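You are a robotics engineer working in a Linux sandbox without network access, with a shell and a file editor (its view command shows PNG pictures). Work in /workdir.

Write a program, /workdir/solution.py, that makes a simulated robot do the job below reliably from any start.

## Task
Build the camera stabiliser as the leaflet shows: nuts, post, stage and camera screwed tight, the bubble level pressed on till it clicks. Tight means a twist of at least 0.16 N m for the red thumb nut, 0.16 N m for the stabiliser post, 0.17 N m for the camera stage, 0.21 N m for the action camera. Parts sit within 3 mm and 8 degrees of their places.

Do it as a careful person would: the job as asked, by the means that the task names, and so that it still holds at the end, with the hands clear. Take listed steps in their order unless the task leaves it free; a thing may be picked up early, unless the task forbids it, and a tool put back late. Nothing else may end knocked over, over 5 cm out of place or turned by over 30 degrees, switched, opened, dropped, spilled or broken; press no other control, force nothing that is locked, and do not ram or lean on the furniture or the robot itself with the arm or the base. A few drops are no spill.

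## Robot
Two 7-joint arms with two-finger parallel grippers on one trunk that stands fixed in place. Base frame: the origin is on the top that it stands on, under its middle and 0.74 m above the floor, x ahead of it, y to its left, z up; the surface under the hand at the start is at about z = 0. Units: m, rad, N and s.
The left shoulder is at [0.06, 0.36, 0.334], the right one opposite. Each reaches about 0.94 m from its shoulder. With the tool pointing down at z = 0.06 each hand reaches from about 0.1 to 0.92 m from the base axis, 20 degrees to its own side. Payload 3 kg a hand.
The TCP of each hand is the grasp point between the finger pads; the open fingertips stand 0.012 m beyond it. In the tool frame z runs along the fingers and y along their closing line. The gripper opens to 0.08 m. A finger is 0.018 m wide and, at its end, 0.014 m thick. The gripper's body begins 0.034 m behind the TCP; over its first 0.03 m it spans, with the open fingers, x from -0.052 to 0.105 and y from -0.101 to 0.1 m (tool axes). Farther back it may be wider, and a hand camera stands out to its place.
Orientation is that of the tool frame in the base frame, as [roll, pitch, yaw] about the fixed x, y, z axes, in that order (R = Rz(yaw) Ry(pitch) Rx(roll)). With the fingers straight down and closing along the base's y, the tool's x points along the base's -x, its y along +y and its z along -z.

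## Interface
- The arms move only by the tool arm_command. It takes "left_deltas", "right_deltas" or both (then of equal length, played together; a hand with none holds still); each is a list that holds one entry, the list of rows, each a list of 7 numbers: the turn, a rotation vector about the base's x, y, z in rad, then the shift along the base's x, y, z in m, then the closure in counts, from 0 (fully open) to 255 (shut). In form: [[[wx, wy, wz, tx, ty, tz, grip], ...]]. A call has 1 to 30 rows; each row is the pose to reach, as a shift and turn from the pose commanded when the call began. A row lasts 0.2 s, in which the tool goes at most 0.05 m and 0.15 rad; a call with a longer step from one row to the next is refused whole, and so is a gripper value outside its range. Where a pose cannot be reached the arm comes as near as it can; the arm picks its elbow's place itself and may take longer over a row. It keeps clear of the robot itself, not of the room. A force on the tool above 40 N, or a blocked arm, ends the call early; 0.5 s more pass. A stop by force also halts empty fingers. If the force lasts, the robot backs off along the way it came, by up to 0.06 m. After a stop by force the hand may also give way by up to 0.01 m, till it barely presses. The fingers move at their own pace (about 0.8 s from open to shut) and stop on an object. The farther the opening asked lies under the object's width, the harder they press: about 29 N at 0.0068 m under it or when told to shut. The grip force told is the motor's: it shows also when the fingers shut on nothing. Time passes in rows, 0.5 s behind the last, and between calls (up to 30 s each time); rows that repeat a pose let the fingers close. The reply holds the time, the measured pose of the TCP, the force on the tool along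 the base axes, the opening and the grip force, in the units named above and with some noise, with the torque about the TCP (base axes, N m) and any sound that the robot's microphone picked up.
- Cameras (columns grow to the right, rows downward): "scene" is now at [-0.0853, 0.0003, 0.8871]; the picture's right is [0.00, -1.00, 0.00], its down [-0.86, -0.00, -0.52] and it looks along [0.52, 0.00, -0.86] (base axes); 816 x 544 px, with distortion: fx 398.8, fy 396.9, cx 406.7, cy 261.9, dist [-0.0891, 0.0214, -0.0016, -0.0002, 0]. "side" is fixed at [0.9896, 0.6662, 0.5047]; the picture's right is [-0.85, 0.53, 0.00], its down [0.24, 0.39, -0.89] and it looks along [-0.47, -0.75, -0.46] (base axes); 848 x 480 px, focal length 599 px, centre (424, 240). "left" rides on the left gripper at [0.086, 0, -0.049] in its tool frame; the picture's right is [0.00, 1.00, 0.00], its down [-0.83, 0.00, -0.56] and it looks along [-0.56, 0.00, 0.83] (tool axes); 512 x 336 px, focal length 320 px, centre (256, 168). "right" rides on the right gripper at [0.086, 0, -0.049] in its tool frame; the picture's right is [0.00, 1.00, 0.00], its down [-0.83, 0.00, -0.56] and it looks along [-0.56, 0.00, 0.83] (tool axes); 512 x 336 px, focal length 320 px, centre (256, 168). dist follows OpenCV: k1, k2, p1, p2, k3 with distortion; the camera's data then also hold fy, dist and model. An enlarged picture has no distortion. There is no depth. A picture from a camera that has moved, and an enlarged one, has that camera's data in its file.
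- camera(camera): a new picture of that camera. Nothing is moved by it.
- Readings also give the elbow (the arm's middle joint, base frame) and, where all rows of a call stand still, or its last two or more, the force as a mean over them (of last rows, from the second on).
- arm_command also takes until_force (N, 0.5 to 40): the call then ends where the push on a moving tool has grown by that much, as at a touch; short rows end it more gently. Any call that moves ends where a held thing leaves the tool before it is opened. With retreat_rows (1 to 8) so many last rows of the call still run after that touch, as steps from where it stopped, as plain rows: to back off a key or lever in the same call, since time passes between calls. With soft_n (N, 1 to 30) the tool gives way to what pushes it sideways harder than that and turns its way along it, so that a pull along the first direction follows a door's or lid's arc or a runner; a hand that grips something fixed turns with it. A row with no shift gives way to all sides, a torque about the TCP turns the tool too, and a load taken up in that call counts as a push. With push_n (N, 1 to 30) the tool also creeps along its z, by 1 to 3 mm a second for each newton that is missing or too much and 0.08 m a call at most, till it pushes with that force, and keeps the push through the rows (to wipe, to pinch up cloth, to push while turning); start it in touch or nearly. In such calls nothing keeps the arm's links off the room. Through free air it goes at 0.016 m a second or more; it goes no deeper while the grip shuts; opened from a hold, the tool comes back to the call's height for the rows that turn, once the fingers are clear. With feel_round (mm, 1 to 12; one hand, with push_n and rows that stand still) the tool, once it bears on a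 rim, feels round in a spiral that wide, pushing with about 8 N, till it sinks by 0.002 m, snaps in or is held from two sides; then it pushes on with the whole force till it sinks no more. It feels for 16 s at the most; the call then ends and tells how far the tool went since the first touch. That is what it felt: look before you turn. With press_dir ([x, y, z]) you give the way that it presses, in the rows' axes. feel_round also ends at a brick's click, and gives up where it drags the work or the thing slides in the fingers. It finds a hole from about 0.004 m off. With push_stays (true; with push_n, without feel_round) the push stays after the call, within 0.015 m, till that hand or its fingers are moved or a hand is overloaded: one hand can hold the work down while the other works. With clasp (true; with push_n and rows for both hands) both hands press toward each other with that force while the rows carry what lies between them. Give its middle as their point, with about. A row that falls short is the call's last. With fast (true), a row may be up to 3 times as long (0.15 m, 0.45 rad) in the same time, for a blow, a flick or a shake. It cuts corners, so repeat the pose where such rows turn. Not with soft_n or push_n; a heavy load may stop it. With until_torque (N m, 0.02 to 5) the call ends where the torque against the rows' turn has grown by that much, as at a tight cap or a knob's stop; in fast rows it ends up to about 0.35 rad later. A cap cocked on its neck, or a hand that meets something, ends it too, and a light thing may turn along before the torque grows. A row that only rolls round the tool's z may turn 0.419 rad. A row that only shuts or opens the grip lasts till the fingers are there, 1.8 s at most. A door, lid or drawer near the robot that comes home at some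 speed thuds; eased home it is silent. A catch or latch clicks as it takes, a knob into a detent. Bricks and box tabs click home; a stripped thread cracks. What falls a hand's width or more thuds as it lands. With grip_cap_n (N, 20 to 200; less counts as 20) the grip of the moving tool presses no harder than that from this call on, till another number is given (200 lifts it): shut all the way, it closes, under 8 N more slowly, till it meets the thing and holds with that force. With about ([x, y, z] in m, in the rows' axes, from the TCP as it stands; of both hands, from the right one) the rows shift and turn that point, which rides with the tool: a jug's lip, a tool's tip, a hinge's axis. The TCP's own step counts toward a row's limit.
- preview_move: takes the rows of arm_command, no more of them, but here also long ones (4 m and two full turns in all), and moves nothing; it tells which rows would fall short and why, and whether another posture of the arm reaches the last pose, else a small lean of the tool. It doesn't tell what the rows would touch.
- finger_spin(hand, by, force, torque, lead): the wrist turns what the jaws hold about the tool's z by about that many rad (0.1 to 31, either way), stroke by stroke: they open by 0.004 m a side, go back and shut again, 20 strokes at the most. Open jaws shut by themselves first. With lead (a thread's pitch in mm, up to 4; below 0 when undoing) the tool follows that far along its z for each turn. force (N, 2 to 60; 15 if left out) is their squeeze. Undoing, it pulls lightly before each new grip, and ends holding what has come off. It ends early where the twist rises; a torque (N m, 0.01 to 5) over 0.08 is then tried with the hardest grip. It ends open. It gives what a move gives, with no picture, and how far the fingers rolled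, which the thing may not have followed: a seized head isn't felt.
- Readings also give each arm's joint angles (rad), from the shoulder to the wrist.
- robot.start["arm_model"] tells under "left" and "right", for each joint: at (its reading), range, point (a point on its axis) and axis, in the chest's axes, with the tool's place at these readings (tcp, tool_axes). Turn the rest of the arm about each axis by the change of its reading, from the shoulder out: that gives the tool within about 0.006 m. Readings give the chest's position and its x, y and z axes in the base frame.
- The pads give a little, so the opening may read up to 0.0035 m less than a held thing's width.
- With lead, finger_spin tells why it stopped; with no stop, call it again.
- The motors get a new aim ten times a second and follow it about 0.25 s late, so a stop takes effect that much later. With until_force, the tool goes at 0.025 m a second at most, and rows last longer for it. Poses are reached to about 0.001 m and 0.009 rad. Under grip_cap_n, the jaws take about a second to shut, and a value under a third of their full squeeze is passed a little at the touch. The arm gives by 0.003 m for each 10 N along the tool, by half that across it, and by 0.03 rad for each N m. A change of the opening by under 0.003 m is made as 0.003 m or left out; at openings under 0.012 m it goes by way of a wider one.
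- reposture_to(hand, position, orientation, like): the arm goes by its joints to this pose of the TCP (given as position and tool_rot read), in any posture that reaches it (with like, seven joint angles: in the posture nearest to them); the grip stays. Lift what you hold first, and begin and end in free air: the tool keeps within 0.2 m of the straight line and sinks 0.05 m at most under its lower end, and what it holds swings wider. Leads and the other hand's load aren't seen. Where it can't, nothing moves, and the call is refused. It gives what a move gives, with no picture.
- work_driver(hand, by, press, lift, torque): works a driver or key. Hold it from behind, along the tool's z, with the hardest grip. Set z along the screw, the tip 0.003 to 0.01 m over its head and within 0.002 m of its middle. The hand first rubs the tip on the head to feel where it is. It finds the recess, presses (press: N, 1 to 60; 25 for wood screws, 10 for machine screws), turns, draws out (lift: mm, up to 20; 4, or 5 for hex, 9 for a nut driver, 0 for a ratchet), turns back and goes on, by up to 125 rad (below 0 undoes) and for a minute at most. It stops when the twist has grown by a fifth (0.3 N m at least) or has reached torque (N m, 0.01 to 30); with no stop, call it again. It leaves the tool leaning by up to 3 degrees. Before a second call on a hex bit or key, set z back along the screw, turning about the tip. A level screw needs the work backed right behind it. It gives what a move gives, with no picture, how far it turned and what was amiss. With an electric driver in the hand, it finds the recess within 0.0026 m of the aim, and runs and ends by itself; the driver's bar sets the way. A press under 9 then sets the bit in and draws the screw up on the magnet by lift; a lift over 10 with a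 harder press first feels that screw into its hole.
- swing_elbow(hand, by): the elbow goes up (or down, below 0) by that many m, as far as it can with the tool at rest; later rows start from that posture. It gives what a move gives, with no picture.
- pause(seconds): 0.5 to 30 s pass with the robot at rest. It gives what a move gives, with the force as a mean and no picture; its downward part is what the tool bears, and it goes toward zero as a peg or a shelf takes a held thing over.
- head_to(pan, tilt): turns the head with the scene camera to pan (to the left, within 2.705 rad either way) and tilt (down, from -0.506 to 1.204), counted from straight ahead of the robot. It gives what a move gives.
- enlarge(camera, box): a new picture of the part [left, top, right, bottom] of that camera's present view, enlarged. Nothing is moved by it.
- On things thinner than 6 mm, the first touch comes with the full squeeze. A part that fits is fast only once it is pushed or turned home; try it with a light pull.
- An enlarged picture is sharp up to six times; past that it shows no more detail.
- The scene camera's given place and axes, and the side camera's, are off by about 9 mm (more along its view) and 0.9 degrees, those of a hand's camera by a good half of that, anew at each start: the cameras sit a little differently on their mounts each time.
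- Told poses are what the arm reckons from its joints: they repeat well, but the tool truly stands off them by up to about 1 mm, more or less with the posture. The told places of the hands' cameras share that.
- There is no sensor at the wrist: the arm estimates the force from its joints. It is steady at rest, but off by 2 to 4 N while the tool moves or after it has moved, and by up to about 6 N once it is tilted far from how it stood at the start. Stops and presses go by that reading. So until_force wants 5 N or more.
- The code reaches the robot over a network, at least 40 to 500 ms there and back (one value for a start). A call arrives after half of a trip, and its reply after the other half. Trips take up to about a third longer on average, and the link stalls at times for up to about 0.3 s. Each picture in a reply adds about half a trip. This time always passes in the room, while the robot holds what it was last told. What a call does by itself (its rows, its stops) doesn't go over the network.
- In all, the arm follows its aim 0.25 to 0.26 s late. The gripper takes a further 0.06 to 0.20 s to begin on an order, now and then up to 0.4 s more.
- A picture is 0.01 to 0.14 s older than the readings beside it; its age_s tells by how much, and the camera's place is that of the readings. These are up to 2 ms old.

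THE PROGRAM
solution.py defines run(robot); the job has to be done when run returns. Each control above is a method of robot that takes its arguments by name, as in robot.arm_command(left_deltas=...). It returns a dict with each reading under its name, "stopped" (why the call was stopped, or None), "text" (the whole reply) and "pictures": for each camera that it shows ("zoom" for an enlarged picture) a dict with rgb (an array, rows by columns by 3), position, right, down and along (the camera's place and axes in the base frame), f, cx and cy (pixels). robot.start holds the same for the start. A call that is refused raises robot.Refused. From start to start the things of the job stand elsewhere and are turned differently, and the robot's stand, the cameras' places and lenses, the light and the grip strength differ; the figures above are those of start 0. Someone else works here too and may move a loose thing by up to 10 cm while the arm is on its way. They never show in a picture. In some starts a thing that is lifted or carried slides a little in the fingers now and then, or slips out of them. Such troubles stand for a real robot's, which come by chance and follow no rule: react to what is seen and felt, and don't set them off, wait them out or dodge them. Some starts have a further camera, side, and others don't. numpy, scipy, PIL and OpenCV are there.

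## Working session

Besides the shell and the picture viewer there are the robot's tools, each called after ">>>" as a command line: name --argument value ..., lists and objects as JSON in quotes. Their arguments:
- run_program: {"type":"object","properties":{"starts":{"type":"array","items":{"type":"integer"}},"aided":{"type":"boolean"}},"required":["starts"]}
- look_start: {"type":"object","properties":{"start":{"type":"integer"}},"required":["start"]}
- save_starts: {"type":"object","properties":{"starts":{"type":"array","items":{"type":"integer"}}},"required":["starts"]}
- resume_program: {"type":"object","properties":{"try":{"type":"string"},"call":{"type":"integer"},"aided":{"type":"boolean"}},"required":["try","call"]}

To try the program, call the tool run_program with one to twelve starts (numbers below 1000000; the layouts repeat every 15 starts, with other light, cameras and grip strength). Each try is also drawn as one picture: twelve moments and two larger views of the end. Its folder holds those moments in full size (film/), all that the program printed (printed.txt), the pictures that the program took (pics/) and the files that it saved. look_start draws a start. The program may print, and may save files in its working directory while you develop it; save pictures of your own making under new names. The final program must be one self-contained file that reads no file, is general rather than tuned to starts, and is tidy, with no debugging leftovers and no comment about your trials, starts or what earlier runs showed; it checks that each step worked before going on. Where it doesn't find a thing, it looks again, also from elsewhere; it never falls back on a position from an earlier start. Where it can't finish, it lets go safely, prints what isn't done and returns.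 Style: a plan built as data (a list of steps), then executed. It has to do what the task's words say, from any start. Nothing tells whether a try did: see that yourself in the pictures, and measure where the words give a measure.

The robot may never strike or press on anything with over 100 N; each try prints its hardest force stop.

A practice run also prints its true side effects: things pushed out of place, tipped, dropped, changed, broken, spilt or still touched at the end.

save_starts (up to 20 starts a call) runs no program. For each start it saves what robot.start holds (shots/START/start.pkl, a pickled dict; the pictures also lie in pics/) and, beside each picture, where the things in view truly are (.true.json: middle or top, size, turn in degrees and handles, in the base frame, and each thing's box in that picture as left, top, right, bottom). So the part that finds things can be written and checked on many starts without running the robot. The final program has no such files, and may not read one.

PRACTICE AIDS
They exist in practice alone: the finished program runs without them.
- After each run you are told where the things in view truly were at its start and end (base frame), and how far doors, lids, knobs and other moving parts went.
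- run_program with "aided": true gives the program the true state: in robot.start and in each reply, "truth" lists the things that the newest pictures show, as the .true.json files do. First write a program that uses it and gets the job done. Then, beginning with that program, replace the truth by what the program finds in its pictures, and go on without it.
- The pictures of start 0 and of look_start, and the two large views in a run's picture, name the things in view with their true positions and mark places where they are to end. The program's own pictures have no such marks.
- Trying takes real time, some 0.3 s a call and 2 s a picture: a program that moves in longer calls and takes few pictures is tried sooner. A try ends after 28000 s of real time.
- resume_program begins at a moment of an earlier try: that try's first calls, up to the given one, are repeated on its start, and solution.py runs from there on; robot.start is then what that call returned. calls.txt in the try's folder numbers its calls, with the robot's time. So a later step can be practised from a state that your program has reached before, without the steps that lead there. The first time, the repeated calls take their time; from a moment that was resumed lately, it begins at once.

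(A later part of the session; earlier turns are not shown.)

```bash
cd /workdir; cat src/c_vision.py
```

```text
# ---------------------------------------------------------------------------- vision

ANY = (-1e3, -999, 999, 1e3)
COLOURS = {  # hue, saturation and value, each rising, level and falling, with the mat as reference
    "dark": (ANY, ANY, (-1, 0, 0.28, 0.40)),
    "steel": (ANY, (-1, 0, 0.14, 0.24), (0.18, 0.28, 9, 10)),
    "sheen": ((160, 180, 240, 260), (-1, 0, 0.30, 0.40), (0.55, 0.75, 9, 10)),
    "brass": ((36, 40, 85, 95), (0.26, 0.40, 9, 10), (0.12, 0.22, 9, 10)),
    "dull brass": ((30, 34, 85, 95), (0.62, 0.72, 9, 10), (0.12, 0.22, 9, 10)),
    "glint": ((50, 60, 100, 125), (0.12, 0.19, 9, 10), (0.70, 0.85, 9, 10)),
    "red": ((-25, -15, 11, 17), (0.40, 0.55, 9, 10), (0.08, 0.15, 9, 10)),
    "orange": ((9, 15, 27, 33), (0.48, 0.60, 9, 10), (0.10, 0.18, 9, 10)),
    "green": ((62, 72, 125, 140), (0.35, 0.50, 9, 10), (0.12, 0.25, 9, 10)),
    "blue": ((180, 195, 240, 255), (0.35, 0.50, 9, 10), (0.06, 0.12, 9, 10)),
    "wood": ((24, 30, 42, 47), (0.30, 0.40, 0.65, 0.78), (0.12, 0.22, 9, 10)),
    "paper": (ANY, (-1, 0, 0.16, 0.24), (0.50, 0.65, 9, 10)),
    "mat": ((38, 44, 62, 75), (0.10, 0.17, 0.29, 0.36), (0.25, 0.40, 0.8, 1.0)),
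}
MAT_COLOUR = np.array([0.57, 0.55, 0.44])
DIRECTIONS = 8
FAINT, PLAUSIBLE, CLEAR, SURE = 0.11, 0.18, 0.38, 0.48  # scores of likeness
HAIR, CLOSE, WIDE = 1.2 * MM, 4 * MM, 18 * MM  # margins to obstacles


def grid(xs, ys, z):
    return np.array(list(product(np.arange(*xs), np.arange(*ys), [z])))


def camera_pose(picture):
    axes = np.column_stack([picture["right"], picture["down"], picture["along"]])
    return Pose(picture["position"], Rotation.from_matrix(axes).as_matrix())


class View:
    """A picture, with its camera's pose corrected by the mount's error."""

    def __init__(self, picture, mount, mat_colour):
        self.told = camera_pose(picture)
        self.pose, self.mat_colour = self.told @ mount, mat_colour
        self.in_the_way = []
        self.f, self.centre = picture["f"], np.array([picture["cx"], picture["cy"]]) - 0.5
        self.rgb = cv2.GaussianBlur(picture["rgb"].astype("f4"), (0, 0), 0.9)
        self.tones = np.sqrt(self.rgb * 255 + 400)
        self.size = np.array(self.rgb.shape[1::-1])

    @property
    def eye(self):
        return self.pose.p

    def project(self, points, pose=None):
        Q = (pose or self.pose).local(points)
        return self.centre + self.f * Q[..., :2] / np.maximum(Q[..., 2:], 1e-3)

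    def shows(self, pixels, margin=3):
        return ((pixels > margin) & (pixels < self.size - 1 - margin)).all(-1)

    def scale(self, point):
        """Metres to a pixel."""
        return norm(point - self.eye) / self.f

    def on_plane(self, pixels, z):
        rays = np.insert((pixels - self.centre) / self.f, 2, 1, axis=-1) @ self.pose.R.T
        return self.eye + rays * (z - self.eye[2]) / rays[..., 2:]

    def colour_at(self, points):
        pixels = self.project(points)
        u, v = pixels[self.shows(pixels)].round().astype(int).T
        return np.median(self.rgb[v, u], axis=0)

    def middle_of(self, colour, points):
        """The pixel in the middle of those points that have a colour."""
        pixels = self.project(points)
        pixels = pixels[self.shows(pixels)]
        u, v = pixels.round().astype(int).T
        return np.average(pixels, axis=0, weights=self.colour_map(colour)[v, u] + 1e-3)

    @cached_property
    def colour_maps(self):
        hsv = cv2.cvtColor(self.rgb * (MAT_COLOUR / self.mat_colour).astype("f4"), cv2.COLOR_RGB2HSV)
        channels = (hsv[..., 0] + 60) % 360 - 60, hsv[..., 1], hsv[..., 2]
        maps = {name: np.prod([np.minimum((c - a) / (b - a), (e - c) / (e - d)).clip(0, 1)
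                               for c, (a, b, d, e) in zip(channels, ranges)], axis=0)
                for name, ranges in COLOURS.items()}
        maps["steel"] = np.maximum(maps["steel"], maps["sheen"])
        maps["brass"] = np.max([maps["brass"], maps["dull brass"], maps["glint"]], axis=0)
        return np.array(list(maps.values()))

    def colour_map(self, colour):
        return self.colour_maps[list(COLOURS).index(colour)]

    def only(self, colour):
        """This view with nothing in it but the patches of one colour."""
        view = copy(self)
        view.tones = cv2.merge([cv2.GaussianBlur(self.colour_map(colour), (0, 0), 1.5) * 60 + 1000] * 3)
        return view

    @cached_property
    def edge_maps(self):
        """For each direction of an edge, how clearly one runs near each pixel."""
        gx, gy = (cv2.Sobel(self.tones, cv2.CV_32F, *d, scale=1 / 8) for d in ((1, 0), (0, 1)))
        xx, xy, yy = (gx * gx).sum(2), (gx * gy).sum(2), (gy * gy).sum(2)
        energy = xx + yy + 1e-6
        strength = energy / (energy + 30)
        maps = []
        for angle in np.arange(DIRECTIONS) * np.pi / DIRECTIONS:
            c, s = float(np.cos(angle)), float(np.sin(angle))
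            aligned = (s * s * xx - 2 * s * c * xy + c * c * yy) / energy
            maps.append(cv2.GaussianBlur(strength * aligned ** 4, (0, 0), 1.0))
        return np.array(maps)

    def tangents(self, points, directions):
        pixels = self.project(points)
        return pixels, unit(self.project(points + 1e-4 * directions) - pixels)

    def edges_near(self, points, directions, reach):
        """The picture's edges across from the model's: their pixels, normals and weights."""
        pixels, along = self.tangents(points, directions)
        across = along[:, ::-1] * (1, -1)
        span = max(2.0, reach / self.scale(points.mean(0)))
        offsets = np.arange(-np.ceil(span) - 2, np.ceil(span) + 3)
        grid = (pixels[:, None, None] + offsets[:, None, None] * across[:, None, None]
                + np.array([[-1.5], [0], [1.5]]) * along[:, None, None])
        profile = cv2.remap(self.tones, grid.reshape(len(points), -1, 2).astype("f4"), None, cv2.INTER_LINEAR,
                            borderMode=cv2.BORDER_REPLICATE).reshape(len(points), -1, 3, 3).mean(2)
        slope = norm(profile[:, 2:] - profile[:, :-2]) / 2
        before, here, after, offsets = slope[:, :-2], slope[:, 1:-1], slope[:, 2:], offsets[2:-2]
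        peaks = (here >= after) & (here > before)
        best = np.arange(len(points)), np.argmax(peaks * np.sqrt(here) * np.exp(-0.7 * (offsets / span) ** 2), 1)
        light = profile[best[0][:, None], best[1][:, None] + np.arange(5)] ** 4  # a lens blurs light, not tones
        a, b, c = np.log(1 + norm(light[:, 2:] - light[:, :-2])).T
        shift = offsets[best[1]] + np.clip((a - c) / 2 / np.minimum(a - 2 * b + c, -1e-6), -1.2, 1.2)
        return pixels + shift[:, None] * across, across, np.clip((here[best] - 1) / 5, 0, 1) * peaks.any(1)

    def apart_from(self, things):
        """A map that is 0 where these things cover the picture, and 1 elsewhere."""
        free = np.ones(self.size[::-1], "u1")
        for thing in things:
            for solid in thing.kind.solids:
                pixels = self.project(thing.pose(solid.skin(solid.radius / 4)[0]))
                if self.shows(pixels).any():
                    cv2.fillConvexPoly(free, cv2.convexHull(pixels.clip(-9999, 9999).astype("i4")), 0)
        return free

    def in_sight(self, points, others):
        return self.shows(self.project(points)) & ~hidden(points, self.eye, [*others, *self.in_the_way])


def spacing(kind):
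    return max(1.5 * MM, kind.radius / 40)


def fit(things, views, reaches, give, others=(), mount=False, about=None):
    """Moves the things as one, so that their edges meet those in the pictures.

    `reaches` are the search widths in mm, pass by pass. `give` is how far the present pose may
    be off: along x, y, z in mm and round them in degrees, about the middle or a given point. With
    `mount`, the error of the camera's mount is found as well, given to the views and returned.
    """
    give = np.r_[give, [10, 10, 10, 1, 1, 1] * mount] * np.tile(np.repeat([MM, DEG], 3), 1 + mount)
    middle = np.mean([t.centre for t in things], axis=0) if about is None else about
    error, moved = views[0].told.inverse() @ views[0].pose, np.zeros(len(give))
    for reach in reaches:
        found = []
        for view, thing in product(views, things):
            points, tangents = thing.outline(view.eye, spacing(thing.kind))
            seen = view.in_sight(points, [t for t in (*things, *others) if t is not thing])
            if seen.any():
                found.append((view, points[seen], *view.edges_near(points[seen], tangents[seen], reach * MM)))
        if not found:
            break

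        def changes(x):
            x = x * give
            motion = Pose().turned(x[3:6], middle).shifted(x[:3])
            return motion, error @ Pose(x[6:9], turn(x[9:])) if mount else None

        def misses(x):
            motion, fixed = changes(x)
            return np.concatenate([((view.project(motion(points), fixed and view.told @ fixed) - pixels) * across)
                                   .sum(1) * view.scale(middle) / MM for view, points, pixels, across, _ in found])

        x = np.zeros(len(give))
        miss, trust = misses(x), np.concatenate([f[-1] for f in found])
        J = np.column_stack([(misses(1e-3 * e) - miss) / 1e-3 for e in np.eye(len(x))])
        for share in (0.6, 0.6, 0.3, 0.3, 0.3):
            weights = trust / (1 + ((miss + J @ x) / (share * reach)) ** 2) / reach
            x = -np.linalg.solve(J.T @ (J * weights[:, None]) + np.eye(len(x)), J.T @ (weights * miss) + moved)
        motion, fixed = changes(x)
        middle, moved = motion(middle), moved + x
        for thing in things:
            thing.pose = motion @ thing.pose
        if mount:
            error = fixed
            for view in views:
                view.pose = view.told @ error
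    return error


def likeness(things, views, others=(), enough=np.inf):
    """From 0 to 1: how well the things' edges and colours agree with the pictures.

    It is lowered if most of their outline is out of sight, unless `enough` points of it show.
    """
    edges, colours, total = [], [], 0
    for view, thing in product(views, things):
        hiding = [t for t in (*things, *others) if t is not thing]
        points, tangents = thing.outline(view.eye, spacing(thing.kind))
        seen = view.in_sight(points, hiding)
        total += len(points)
        if seen.any():
            slack = max(0.4 * MM, 0.9 * view.scale(thing.centre), thing.kind.radius / 150)
            pixels, _, trust = view.edges_near(points[seen], tangents[seen], 1.5 * slack)
            miss = norm(pixels - view.project(points[seen])) * view.scale(thing.centre)
            edges.extend(trust * np.exp(-(miss / slack) ** 2))
            points, colour = thing.face(view.eye)
            seen = view.in_sight(points, hiding)
            u, v = view.project(points[seen]).round().astype(int).T
            colours.extend(view.colour_maps[colour[seen], v, u])
    if not edges or not colours:
        return 0.0
    return np.mean(edges) * (0.2 + 0.8 * np.mean(colours)) * min(1, len(edges) / min(total / 1.5, enough))


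def marks(thing, views, others):
    """From 0 to 1: how well the colours agree, with each of the thing's solids counting alike."""
    shares = []
    for solid in thing.kind.solids:
        skin, normals = solid.skin(max(solid.radius / 4, MM))
        found = []
        for view in views:
            facing = (normals * unit(thing.pose.local(view.eye) - skin)).sum(1) > 0.3
            points = thing.pose(skin[facing] - normals[facing] * 0.05 * MM)
            u, v = view.project(points[view.in_sight(points, [thing, *others])]).round().astype(int).T
            found.extend(view.colour_map(solid.colour)[v, u])
        if len(found) > 8:
            shares.append(np.mean(found))
    return np.mean(shares or [0])


def slide(view, thing, others, window):
    """Shifts the thing to where the picture looks most like it, and scores it there."""
    points, tangents = thing.outline(view.eye, max(2.5 * MM, thing.kind.radius / 25))
    seen = ~hidden(points, view.eye, others)
    pixels, along = view.tangents(points[seen], tangents[seen])
    direction = np.round(np.arctan2(along[:, 1], along[:, 0]) / np.pi * DIRECTIONS).astype(int) % DIRECTIONS
    skin, colour = thing.face(view.eye)
    shown = ~hidden(skin, view.eye, others)
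    if min(seen.mean(), shown.mean()) < 0.3:
        return
    span = int(window / view.scale(thing.centre))
    shifts = np.array(list(product(np.arange(-span, span + 1, 1 if span < 12 else 2), repeat=2)))

    def mean(maps, layer, at):
        u, v = (np.clip(at[:, k, None].round().astype(int) + shifts[:, k], 0, view.size[k] - 1) for k in (0, 1))
        return maps[layer[:, None], v, u].mean(0)

    scores = (mean(view.edge_maps, direction, pixels)
              * (0.1 + mean(view.colour_maps, colour[shown], view.project(skin[shown]))))
    target = view.on_plane(view.project(thing.centre) + shifts[scores.argmax()], thing.centre[2])
    thing.pose, thing.score = thing.pose.shifted(target - thing.centre), scores.max()


def blobs(view, kind, region, known):
    """Pixels where the picture has a new patch of the kind's colour and size, the clearest first."""
    solid = kind.solids[0]
    size = np.sort(solid.half)[1] / view.scale(view.on_plane(view.size / 2, 0))
    shrink = max(1.0, size / 6)
    colours = {solid.colour, "steel" if kind is STAGE else "green" if kind is LEVEL else solid.colour}

    def blurred(image, by):
        image = cv2.resize(image, None, fx=1 / shrink, fy=1 / shrink, interpolation=cv2.INTER_AREA)
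        return cv2.GaussianBlur(image, (0, 0), by * size / shrink)

    ground = cv2.medianBlur(view.tones.clip(0, 255).astype("u1"), 2 * min(int(3 * size), 100) + 1)
    stands_out = (norm(view.tones - ground) / 20).clip(0.2, 1)
    match = np.max([view.colour_map(c) for c in colours], axis=0) * stands_out
    match *= view.apart_from(thing for thing in known if thing.kind in PARTS)
    enclosed = np.sort([blurred(edges, 1.0) for edges in view.edge_maps], axis=0)[:5].mean(0)
    match = (blurred(match, 0.7) - blurred(match, 1.8)) * enclosed / (enclosed + 0.02)
    v, u = np.nonzero((match == cv2.dilate(match, np.ones((5, 5)))) & (match > 0.02))
    pixels = ((np.c_[u, v] + 0.5) * shrink - 0.5)[np.argsort(-match[v, u])]
    return pixels[region(view.on_plane(pixels, MAT_HEIGHT + min(kind.height / 2, 0.03)))]


def nearest_to_rays(eyes, points):
    across = [np.eye(3) - np.outer(d, d) for d in unit(np.array(points) - eyes)]
    return np.linalg.solve(sum(across) + 1e-3 * np.eye(3), sum(A @ p for A, p in zip(across, points)) + 1e-3 * points[0])


def ramp(inward):
    """From 0 at an edge to 1 a little way inside it."""
    return np.clip(inward / CLOSE, 0, 1)


class Bench:
    """What is known to stand on the bench."""

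    def __init__(self):
        self.clear()

    def clear(self):
        self.mat, self.fixtures, self.built, self.loose = None, [], [], []

    @property
    def things(self):
        return [t for t in (self.mat, *self.fixtures, *self.built, *self.loose) if t]

    def outside(self, points):
        """How far points lie beyond the mat's edge, seen from above."""
        return (np.abs(self.mat.pose.local(points)[..., :2]) - MAT.solids[1].half[:2]).max(-1)

    def in_area(self, points):
        """Whether points lie on or near the mat, and not behind the leaflet."""
        inside = self.outside(points) < 0.16
        for leaflet in self.fixtures[:1]:
            local = leaflet.pose.local(points)
            inside &= (local[..., 1] < 0.01) | (np.abs(local[..., 0]) > LEAFLET.solids[0].half[0])
        return inside

    @property
    def foot(self):
        return self.built[0]

    def move_work(self, pose):
        """Puts the foot there, with all that is built on it."""
        foot = self.foot.pose
        motion = Pose().turned(Z * (pose.yaw - foot.yaw), foot.p).shifted(pose.p - foot.p)
        for thing in self.built:
            thing.pose = motion @ thing.pose

    @contextmanager
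    def without(self, thing):
        things = self.loose if thing in self.loose else self.built
        index = things.index(thing)
        things.remove(thing)
        try:
            yield
        finally:
            things.insert(index, thing)

    def apart_from(self, *things):
        return [t for t in self.things if t not in things]

    def is_clear(self, spheres, margin, close_to=()):
        """Whether spheres keep a margin; near some things, and then the ground, a hair is enough."""
        centres, radii = spheres[:, :3], spheres[:, 3]
        if (centres[:, 2] - radii).min() < (HAIR if close_to else margin):
            return False
        things, grown = self.things, radii[:, None] + margin
        middles = np.array([thing.centre for thing in things])
        apart = norm(middles - middles.clip((centres - grown).min(0), (centres + grown).max(0)))
        for thing in (thing for thing, distance in zip(things, apart) if distance < thing.kind.radius):
            needed = radii + (HAIR if close_to and thing in (self.mat, *close_to) else margin)
            near = (norm(centres - thing.centre) < thing.kind.radius + needed) & (centres[:, 2] < thing.top + needed)
            if near.any() and (thing.distance(centres[near]) < needed[near]).any():
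                return False
        return True

    def intrusion(self, spheres):
        """How far spheres reach into the clutter that may lie to the left and right of the mat."""
        beyond = np.abs(self.mat.pose.local(spheres[:, :3])[:, 0]) - MAT.solids[1].half[0] - 0.05
        return max(0.0, (np.minimum(beyond, 0.1 - spheres[:, 2]) + spheres[:, 3]).max())

    def height_over_ground(self, kind, pose):
        """How far a thing is over the table, the mat or, being a part, the foot's plate."""
        points, plate = pose(kind.hull), FOOT.solids[0]
        ground = MAT_HEIGHT * (ramp(-self.outside(points)) if self.mat else kind is not MAT)
        if self.built and kind in PARTS:
            on_plate = ramp(-plate.distance(self.foot.pose.local(points) * (1, 1, 0) + plate.pose.p))
            ground = ground + (plate.pose.p[2] + plate.half[2]) * on_plate
        return (points[:, 2] - ground).min()

    def rest(self, view, kind, pose):
        """The pose, moved along the line of sight till the thing lies on the ground."""
        for _ in range(3):
            sight = view.eye - pose(kind.centre)
            pose = pose.shifted(-sight / sight[2] * self.height_over_ground(kind, pose))
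        return pose

    def slopes(self, kind, place, others):
        """The level directions in which a part at a place may slope down from something that it leans on."""
        ways, leans = np.array([turn(Z * a * DEG) @ X for a in range(0, 360, 30)]), False
        for height in (0.5 * MAT_HEIGHT, 1.5 * MAT_HEIGHT):
            ends = np.r_[place[:2], height] + np.array([-ways, ways]) * (kind.radius + CLOSE)
            behind, ahead = np.any([np.zeros(ends.shape[:2]), *(t.distance(ends) < CLOSE for t in others)], axis=0)
            leans |= behind & ~ahead
        return ways[leans]

    def attitudes(self, kind, place, others):
        """The orientations in which a kind can lie at a place; upright comes first."""
        if kind in (MAT, LEAFLET):
            return [turn(Z * (90 + a) * DEG) for a in range(-15, 16, 3)]
        found, step = [], 22.5 if kind.round and kind.radius < 0.05 else 15
        for up in kind.rests:
            yaws = [0] if kind.round and abs(up[2]) == 1 else np.arange(0, 180 if kind.reversible else 360, step)
            found += [turn(Z * yaw * DEG) @ turn(swing(up, Z)) for yaw in yaws]
        if kind.round and kind not in (POST, PEG):
            for way, up in product(self.slopes(kind, place, others), [up for up in kind.rests if abs(up[2]) == 1]):
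                found += [turn(np.cross(Z, way) * a * DEG) @ turn(swing(up, Z)) for a in (14, 26, 38, 50, 64)]
        return found

    def candidates(self, view, kind, pixel, others, only_upright=False):
        """The likeliest ways for a kind to lie at a pixel, fitted and scored."""
        anchor = kind.solids[0]
        place = view.on_plane(pixel, MAT_HEIGHT + anchor.pose.p[2])
        window = np.clip(anchor.half.max() - 0.4 * np.median(anchor.half), 0.009, 0.07)
        found = []
        for R in self.attitudes(kind, place, others)[:1 if only_upright else None]:
            found.append(Thing(kind, self.rest(view, kind, Pose(place - R @ anchor.pose.p, R))))
            slide(view, found[-1], others, window)
        found = sorted(found, key=lambda t: -t.score)[:8 if kind in (HANDLE, CAMERA) else 4]
        for thing in found:
            standing = thing.pose.tilt < DEG
            lean = 0 if standing and (kind.round or kind.radius > 0.1) else 6
            coarse = max(1, kind.radius / 0.06)
            if window > 0.03:
                slide(view, thing, others, window / 2)
            for reaches in ((4 * coarse, 3 * coarse), (2 * coarse, 1.5)):
                thing.pose = self.rest(view, kind, thing.pose)
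                fit([thing], [view], reaches, (10, 10, 0, lean, lean, 10), others)
            thing.score = likeness([thing], [view], others) * (1 if standing else 0.92)
        return sorted(found, key=lambda t: -t.score)

    def resolve(self, thing, views):
        """The best way for a thing to lie, by several views of it. Its small marks tell its ends apart."""
        kind, others, anchor = thing.kind, self.apart_from(thing), thing.kind.solids[0].pose.p

        def refined(guess):
            fit([guess], views, (5, 3, 2, 1.5, 1), (4, 4, 4, 8, 8, 8), others)
            guess.score = likeness([guess], views, others)
            return guess

        def merit(guess):
            sunk = min(0.0, self.height_over_ground(kind, guess.pose) + 2 * MM)
            return guess.score * np.exp(sunk / (10 * MM)) * (0.5 + marks(guess, views, others))

        guesses = [self.candidates(view, kind, view.project(thing.pose(anchor)), others) for view in views]
        crossing = nearest_to_rays([v.eye for v in views], [g[0].centre for g in guesses])
        guesses = [g.moved(Pose(crossing - g.centre)) for found in guesses for g in found[:3]] + [copy(thing)]
        best = max(map(refined, guesses), key=merit)
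        for _ in range(2):
            flipped = [Thing(kind, best.pose.turned(axis * np.pi, best.pose(anchor))) for axis in best.pose.R.T]
            before, best = best, max([best, *map(refined, flipped)], key=merit)
            if best is before or kind.round:
                break
        return best

    def recognise(self, views, wanted, region, known, expected=()):
        """Finds up to the wanted number of each kind, apart from the known things."""
        found = []
        for big, (only_upright, needed) in product((True, False), ((True, CLEAR), (False, PLAUSIBLE))):
            others, guesses = [*known, *found], []
            lacking = {k: n - sum(t.kind is k for t in found) for k, n in wanted.items()
                       if (k.radius > 0.035) == big and (k.round or not only_upright)}
            for view, kind in product(views, lacking):
                hints = [view.project(t.pose(kind.solids[0].pose.p)) for t in expected if t.kind is kind]
                pixels = np.vstack([*hints, blobs(view, kind, region, others)])
                covering = [t for t in others if t.kind is not FOOT or only_upright]
                pixels = pixels[~hidden(view.on_plane(pixels, 0.015), view.eye, covering + view.in_the_way)]
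                for pixel in pixels[:lacking[kind] + (16 if only_upright else 5 if big else 10)] if lacking[kind] else ():
                    if big and any(t.kind is kind and t.score > SURE for t, _ in guesses):
                        break
                    guesses.append((self.candidates(view, kind, pixel, others, only_upright)[0], view))
            accepted = []
            for guess, view in sorted(guesses, key=lambda g: -g[0].score):
                points = guess.pose(guess.kind.hull)
                taken = hidden(points + 0.2 * (points - view.eye), view.eye, accepted).mean() > 0.6
                clash = any((t.distance(points) < -2 * MM).mean() > 0.04 or norm(t.centre - guess.centre) < 0.01
                            for t in (*others, *accepted) if t.kind is not MAT)
                if guess.score > needed and lacking[guess.kind] and region(guess.centre) and not (taken or clash):
                    accepted.append(guess)
                    lacking[guess.kind] -= 1
            found += accepted
        return found
```

```bash
cd /workdir; cat dev/layouts.py; cat dev/build.py; cat dev/rests.py; cat tmp/lay_*.txt | grep -v " ok" | cut -c1-260 | head -60
```

```text
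LIB=1
exec(open('/workdir/dev/dry.py').read())
import warnings; warnings.simplefilter('ignore')
from scipy.optimize import minimize
BASES=['029_start81','029_start86','029_start82']
def settle(b,kind,pose):
    com=kind.centre if kind is not HANDLE else np.array([0,-.035,-.012])
    def P(x):
        p=pose.turned([x[0],x[1],0],pose(com)); return p.shifted(-Z*b.height_over_ground(kind,p))
    x=np.zeros(2); step=.04; best=P(x)(com)[2]
    while step>.002:
        c=[x+step*np.array([np.cos(a),np.sin(a)]) for a in np.arange(16)*np.pi/8]; h=[P(y)(com)[2] for y in c]
        if min(h)<best-2e-6: x,best=c[np.argmin(h)],min(h)
        else: step/=2
    return P(x)
def layout(seed,gap=.012):
    rng=np.random.default_rng(seed); start('runs/%s/state02.txt'%BASES[seed%3]); b=J.bench; y0=b.foot.pose.p[1]
    b.loose=[t for t in b.loose if t.kind is POST]
    for kind in PARTS[1:]:
        for _ in range(kind.count):
            for _ in range(500):
                right=kind in(LARGE,SMALL,NUT)
                p=np.r_[rng.uniform(.28,.66) if right else rng.uniform(.29 if kind is HANDLE else .32,.69),y0+(rng.uniform(-.42,.02) if right else rng.uniform(-.13 if kind.radius<.02 else .05,.35)),0]
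                if kind.radius>.024 and p[0]>.62: continue
                up=unit(Y+.25*X) if kind is CAMERA else [X,-X,-X,-X,X,-X,Z][rng.integers(7)] if kind is HANDLE else Z
                R=turn(Z*rng.uniform(0,6.28))@turn(swing(up,Z)); pose=Pose(p-R@kind.centre,R); t=Thing(kind,pose.shifted(-Z*b.height_over_ground(kind,pose)),.6)
                if min(u.distance(t.hull).min() for u in b.apart_from(b.mat))<gap: continue
                if not(kind is HANDLE and up[2]==1) and (kind is CAMERA or b.outside(t.hull).max()>-.004): t.pose=settle(b,kind,t.pose)
                if min(u.distance(t.hull).min() for u in b.apart_from(b.mat))>gap: break
            b.loose.append(t)
    return b
_f=Eyes.forget; GONE=[]
def forget(s,t): _f(s,t); GONE.append(t)
Eyes.forget=forget
def survey(s):
    for a in s.arms: a.park()
    s.bench.loose+=GONE; GONE.clear()
Eyes.survey=survey
_a=Job.attempt
class Enough(BaseException): pass
def print(*a):
    note('!!',*a)
    if sum(o.startswith('!!') for o in OUT)>=3: raise Enough
if __name__=='__main__' and not globals().get('LIB2'):
  for seed in eval(sys.argv[1]):
    GONE.clear(); b=layout(seed); t0=time.time()
    try: J.carry_out()
    except Enough:
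        k=J.to_do[0].kind; note([( (t.centre*1000).round().tolist(),t.pose.R[2].round(2).tolist()) for t in b.loose+GONE if t.kind is k])
    except Exception: note(traceback.format_exc())
    bad=len(J.to_do) or any(o.startswith(('!!','LIMIT')) for o in OUT)
    print_(seed,*(OUT[1:] if bad or VERB else ['ok',sum(o.startswith('->') for o in OUT)]),'| left',len(J.to_do),'cpu %.0f'%(time.time()-t0),flush=True)
import glob,sys
src=''.join(open(f).read().rstrip('\n')+'\n\n\n' for f in sorted(glob.glob('/workdir/src/[a-z]_*.py'))).rstrip('\n')+'\n'
if sys.argv[1:]!=['final']:
    o=dict(a.split('=') for a in sys.argv[1:]); opt={k:(eval(open(v).read()) if k=='state' else int(v)) for k,v in o.items() if k!='extra'}
    src+='\nOPT=%r\n'%opt+open('/workdir/dev/wrap.py').read()+(open(o['extra']).read() if 'extra' in o else '')
    if 'state' in opt: print('resume at call',opt['state']['n'])
compile(src,'solution.py','exec'); open('/workdir/solution.py','w').write(src); print(src.count('\n'),'lines')
LIB=1
exec(open('/workdir/dev/dry.py').read())
import warnings; warnings.simplefilter('ignore')
rng=np.random.default_rng(int(sys.argv[2]) if len(sys.argv)>2 else 0)
def upto(run,k):
    f='runs/%s/state%02d.txt'%(run,k); start(f); J.to_do=list(PLAN[k:]); return J
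if sys.argv[1]=='handle':
  for run in ('024_start51','024_start52','024_start48'):
    for off in (8,-8,25):
        upto(run,19); h=[t for t in J.bench.built if t.kind is HANDLE][0]; h.pose=upright(h.pose.p,J.bench.foot.pose.yaw+off*DEG)@HANDLE.hanging
        def slide(view,t,*a): t.score=1-abs(wrapped(t.pose.yaw-h.pose.yaw))*.01
        _f=Job.find_on_pin; Job.find_on_pin=lambda s,v,st,p:Thing(p.kind,p.pose,.5)
        t0=time.time(); ok=J.attempt(J.to_do[0]); print_(*OUT,off,ok,'%.1f'%(wrapped(h.pose.yaw-J.bench.foot.pose.yaw)/DEG),'cpu %.0f'%(time.time()-t0),flush=True)
else:
  K={'nut':(NUT,9),'large':(LARGE,4),'post':(POST,11),'ring':(RING,12),'handle2':(HANDLE,13),'collar':(COLLAR,15),'stage':(STAGE,16),'camera':(CAMERA,17),'level':(LEVEL,18)}
  for name in sys.argv[1].split(','):
    kind,k=K[name]
    for up in kind.rests:
      if kind is POST and up[2]==1: continue
      for rep in range(1):
        upto(rng.choice(['024_start51','024_start52','024_start48']),k); b=J.bench
        ts=[t for t in b.loose if t.kind is kind]; t=ts[0]; b.loose=[u for u in b.loose if u is t or u.kind is not kind]
        for _ in range(200):
            p=b.foot.pose.p+np.r_[rng.uniform(-.13,.13),rng.uniform(-.3,.3),0]; t.pose=Pose(p,turn(Z*rng.uniform(0,6.28))@turn(swing(up,Z))); t.pose=t.pose.shifted(-Z*b.height_over_ground(kind,t.pose))
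            if min(u.distance(t.hull).min() for u in b.apart_from(t,b.mat))>.004: break
        note(name,up.round(1),(t.centre-b.foot.pose.p).round(2)); t0=time.time(); st=J.to_do[0]
        try: J.fetch(st); note('OK')
        except Failed as e: note('FAILED',e)
        print_(*OUT[1:],'cpu %.0f'%(time.time()-t0),flush=True)
0 -> 550,-276/t0 -> 384,-274/t0 !! put on the bearing ring: found no way to take the bearing ring -> 378,-14/t0 l:hand@581,112/t0 lean0 m18 [handle yaw -0 tool [-0.  0. -1.]] l:came@555,30/t90 lean0 m18 -> 593,190/t90 l:came@593,190/t90 lean17 m18 -> 593,190/t
2 -> 511,-141/t0 l:hand@326,330/t90 lean22 m10 !! put on the handle: found no place to put the gimbal handle down -> 427,-102/t90 l:hand@427,-102/t90 lean0 m18 [handle yaw -165 tool [ 0.3 -1.  -0. ]] l:stag@340,233/t29 lean10 m4 -> 579,360/t0 l:came@416,240/t9
18 -> 555,-296/t0 LIMIT [ 0.2 -0.5 -0.7  2.9 -0.6  0.7 -3.7] [ 0.35 -0.48  0.18] -> 559,-329/t0 l:hand@520,92/t90 lean0 m10 [handle yaw -165 tool [ 0.3 -1.  -0. ]] -> 578,205/t0 l:came@467,164/t90 lean34 m18 -> 593,190/t0 | left 0 cpu 37
26 -> 491,-106/t0 -> 491,-106/t0 -> 491,-106/t0 -> 491,-106/t0 -> 491,-106/t0 !! put on a large counterweight: found no way to take the large counterweight LIMIT [-0.3 -0.1  0.8  2.3  0.1  0.9 -3.7] [ 0.49 -0.11  0.28] -> 491,-106/t0 -> 491,-106/t0 -> 491,-106
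34 -> 536,-206/t0 l:hand@550,195/t90 lean0 m10 [handle yaw -165 tool [ 0.3 -1.  -0. ]] l:came@321,312/t90 lean40 m18 -> 579,200/t90 l:came@579,200/t90 lean0 m18 -> 579,200/t90 l:came@579,200/t90 lean0 m18 -> 579,200/t90 l:came@579,200/t90 lean0 m18 -> 579,200/
46 -> 541,-226/t0 -> 529,-184/t0 -> 561,233/t0 l:hand@494,275/t90 lean10 m18 -> 427,-232/t90 r:hand@427,-232/t90 lean0 m18 [handle yaw -15 tool [ 0.3  1.  -0. ]] -> 560,309/t0 l:came@351,239/t90 lean10 m10 -> 609,155/t90 l:came@609,155/t90 lean0 m18 -> 609,155
50 -> 521,-166/t0 -> 521,-166/t0 -> 521,-166/t0 -> 521,-166/t0 -> 521,-166/t0 !! put on a large counterweight: found no way to take the large counterweight -> 596,-106/t0 -> 626,-181/t0 -> 626,-181/t0 -> 626,-181/t0 -> 626,-181/t0 !! put on a large counterweig
56 LIMIT [-0.   0.5  1.1  2.4 -0.7  0.7 -3.7] [0.29 0.08 0.13] l:hand@579,313/t90 lean0 m18 [handle yaw -165 tool [ 0.3 -1.  -0. ]] l:came@588,155/t90 lean30 m18 -> 579,300/t90 l:came@579,300/t90 lean0 m18 -> 579,300/t90 l:came@579,300/t90 lean0 m18 -> 579,300
11 -> 511,-141/t0 -> 529,-189/t0 l:hand@494,395/t90 lean0 m18 -> 427,-102/t90 l:hand@427,-102/t90 lean0 m18 [handle yaw -165 tool [ 0.3 -1.  -0. ]] l:coll@593,64/t0 lean10 m4 -> 380,-56/t0 !! screw on the camera: found no way to take the action camera !! screw
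19 -> 551,-266/t0 l:hand@325,279/t90 lean30 m4 -> 427,-232/t90 LIMIT [ 1.1  2.2  0.6 -1.6 -0.2  2.8  0.6] [ 0.5  -0.22  0.28] r:hand@427,-232/t90 lean0 m18 [handle yaw -15 tool [ 0.3  1.  -0. ]] l:coll@543,324/t0 lean0 m4 l:came@475,328/t90 lean34 m18 -> 594,2
21 -> 550,-276/t0 -> 559,-329/t0 -> 561,-361/t0 l:hand@325,138/t79 lean10 m10 [handle yaw 15 tool [ 0.2 -0.9 -0.4]] -> 559,209/t0 l:stag@361,237/t0 lean0 m4 !! screw on the stage: found no free way -> 563,205/t0 l:came@609,131/t90 lean34 m18 -> 593,190/t0 | le
25 -> 567,-311/t0 l:hand@604,87/t90 lean0 m18 [handle yaw -165 tool [ 0.3 -1.  -0. ]] l:came@379,50/t90 lean10 m10 -> 579,290/t90 l:came@579,290/t90 lean0 m18 -> 579,290/t90 l:came@579,290/t90 lean0 m18 -> 579,290/t90 l:came@579,290/t90 lean0 m18 -> 579,290/t9
35 -> 529,-189/t0 l:hand@614,421/t90 lean4 m18 [handle yaw 15 tool [ 0.3 -1.  -0. ]] -> 531,-191/t0 l:came@320,286/t90 lean30 m18 -> 579,300/t90 l:came@579,300/t90 lean0 m18 -> 579,300/t90 l:came@579,300/t90 lean0 m18 -> 579,300/t90 l:came@579,300/t90 lean0 m1
41 l:hand@596,197/t90 lean0 m4 [handle yaw -165 tool [ 0.3 -1.  -0. ]] l:came@478,328/t90 lean20 m18 -> 579,300/t90 l:came@579,300/t90 lean0 m18 -> 579,300/t90 l:came@579,300/t90 lean0 m18 -> 579,300/t90 l:came@579,300/t90 lean0 m18 -> 579,300/t90 l:came@579,3
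60 LIMIT [ 0.2 -0.5 -0.6  2.9 -0.4  0.7 -3.7] [ 0.37 -0.46  0.18] -> 550,-276/t0 -> 555,-296/t0 -> 555,-296/t0 -> 559,-329/t0 l:hand@447,45/t0 lean0 m18 [handle yaw 0 tool [ 0.  0. -1.]] l:came@523,240/t90 lean0 m18 -> 593,190/t90 l:came@593,190/t90 lean42 m18
62 l:coll@510,229/t0 lean0 m4 -> 380,-56/t0 -> 382,-132/t0 l:hand@376,242/t90 lean30 m18 -> 487,-177/t90 r:hand@487,-177/t90 lean0 m18 [handle yaw -15 tool [ 0.3  1.  -0. ]] l:came@545,374/t90 lean10 m18 -> 579,300/t90 l:came@579,300/t90 lean0 m18 -> 579,300/t
64 -> 526,-196/t0 -> 529,-184/t0 l:came@344,146/t99 lean31 m10 -> 564,170/t90 l:hand@324,346/t82 lean21 m18 -> 427,-232/t90 r:hand@427,-232/t90 lean0 m18 [handle yaw -15 tool [ 0.3  1.  -0. ]] -> 385,-159/t0 l:came@564,170/t90 lean0 m18 -> 549,170/t90 l:came@5
76 -> 491,-191/t0 l:hand@419,134/t90 lean0 m4 [handle yaw -165 tool [ 0.3 -1.  -0. ]] -> 549,185/t0 l:came@618,346/t92 lean10 m18 -> 594,290/t90 l:came@594,290/t90 lean0 m18 -> 594,290/t90 l:came@594,290/t90 lean0 m18 -> 594,290/t90 l:came@594,290/t90 lean0 m1
78 r:nut@377,-465/t0 lean30 m4 -> 559,-329/t0 -> 559,-329/t0 l:hand@517,63/t90 lean10 m10 [handle yaw 15 tool [ 0.3 -1.  -0.2]] -> 545,104/t0 LIMIT [-0.3  0.6  0.7  2.2 -0.7  0.6 -3.6] [0.55 0.1  0.08] l:came@474,224/t90 lean19 m18 -> 593,190/t0 r:leve@336,194
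80 -> 379,230/t0 l:hand@527,326/t90 lean0 m4 [handle yaw -165 tool [ 0.3 -1.  -0. ]] l:came@592,156/t90 lean10 m18 -> 593,375/t90 l:came@593,375/t90 lean0 m18 -> 593,375/t90 l:came@593,375/t90 lean0 m18 -> 593,375/t90 l:came@593,375/t90 lean0 m18 -> 593,375/t9
86 -> 536,-211/t0 LIMIT [ 0.2  0.5  0.9  2.2 -0.7  0.7 -3.7] [0.29 0.12 0.12] l:hand@539,410/t90 lean4 m18 [handle yaw -165 tool [ 0.3 -1.  -0. ]] l:stag@368,422/t0 lean10 m4 -> 564,315/t0 l:came@457,261/t90 lean0 m18 -> 579,300/t90 l:came@579,300/t90 lean33 m
92 -> 596,-211/t0 l:hand@610,448/t85 lean2 m18 [handle yaw -165 tool [ 0.3 -1.  -0.1]] -> 549,285/t0 l:came@332,151/t94 lean4 m18 LIMIT [ 0.7  0.5 -0.6  2.2  0.1  0.7  2.1] [0.58 0.36 0.07] -> 593,360/t90 LIMIT [ 0.6  0.5 -0.6  2.1  0.   0.8  2.1] [0.59 0.35 0
98 -> 476,-76/t0 -> 380,-56/t0 l:hand@556,320/t90 lean0 m18 [handle yaw -165 tool [ 0.3 -1.  -0. ]] LIMIT [ 0.7 -0.2 -0.3  2.9 -0.1  0.4 -3.6] [0.36 0.22 0.14] l:came@346,237/t84 lean12 m18 -> 579,300/t90 l:came@579,300/t90 lean0 m18 -> 579,300/t90 l:came@579,
61 -> 551,-281/t0 -> 556,-301/t0 LIMIT [ 0.6 -0.5 -0.6  2.9 -0.4  0.6 -3.7] [ 0.38 -0.33  0.18] -> 529,-184/t0 l:hand@366,256/t90 lean15 m18 -> 427,-232/t90 r:hand@427,-232/t90 lean0 m18 [handle yaw -15 tool [ 0.3  1.  -0. ]] l:came@582,180/t90 lean0 m18 -> 59
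87 -> 550,-276/t0 -> 555,-296/t0 LIMIT [ 0.2 -0.5 -0.7  2.9 -0.5  0.7 -3.7] [ 0.36 -0.47  0.18] -> 559,-329/t0 l:hand@482,78/t90 lean20 m10 [handle yaw 15 tool [ 0.2 -0.9 -0.3]] l:coll@321,39/t0 lean10 m4 -> 545,89/t0 -> 549,70/t0 l:came@531,184/t90 lean34 m18
93 -> 573,211/t0 l:hand@384,7/t90 lean4 m18 [handle yaw 165 tool [-0.3 -1.   0. ]] l:stag@419,239/t0 lean0 m4 l:came@489,80/t90 lean10 m18 -> 593,190/t90 l:came@593,190/t90 lean0 m18 -> 593,190/t90 l:came@593,190/t90 lean0 m18 -> 593,190/t90 l:came@593,190/t90
97 LIMIT [-0.2  0.6  0.8  2.  -0.6  0.8 -3.7] [0.56 0.01 0.14] l:hand@588,60/t0 lean50 m18 -> 427,-232/t90 !! screw on a thumb nut: found no way to take the red thumb nut r:hand@427,-232/t90 lean0 m18 [handle yaw -15 tool [ 0.3  1.  -0. ]] l:came@569,180/t90 l
99 -> 566,-411/t0 -> 566,-411/t0 -> 506,-411/t0 -> 506,-411/t0 -> 506,-411/t0 !! put on a large counterweight: found no way to take the large counterweight -> 566,-321/t0 -> 566,-321/t0 -> 566,-321/t0 -> 596,-366/t0 -> 566,-321/t0 !! put on a large counterweig
105 -> 566,-336/t0 l:hand@492,68/t90 lean0 m10 [handle yaw -165 tool [ 0.3 -1.  -0. ]] l:came@556,247/t88 lean52 m18 -> 593,190/t0 !! press on the bubble level: found no way to take the bubble level !! press on the bubble level: found no way to take the bubble
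111 -> 550,-276/t0 -> 555,-296/t0 -> 559,-329/t0 -> 606,88/t0 !! put on the bearing ring: found no free way LIMIT [-0.2  0.4  0.8  2.1 -0.4  0.7 -3.7] [0.53 0.03 0.16] -> 528,75/t0 l:hand@553,179/t90 lean20 m10 [handle yaw -165 tool [ 0.2 -0.9 -0.3]] -> 559,20
113 -> 461,-76/t0 -> 573,395/t0 l:coll@433,200/t0 lean0 m4 -> 380,-56/t0 -> 636,347/t0 l:hand@534,288/t90 lean0 m18 [handle yaw 15 tool [ 0.3 -1.  -0. ]] -> 549,285/t0 l:came@346,195/t91 lean1 m18 -> 564,270/t90 l:came@564,270/t90 lean0 m18 -> 564,270/t90 l:ca
```

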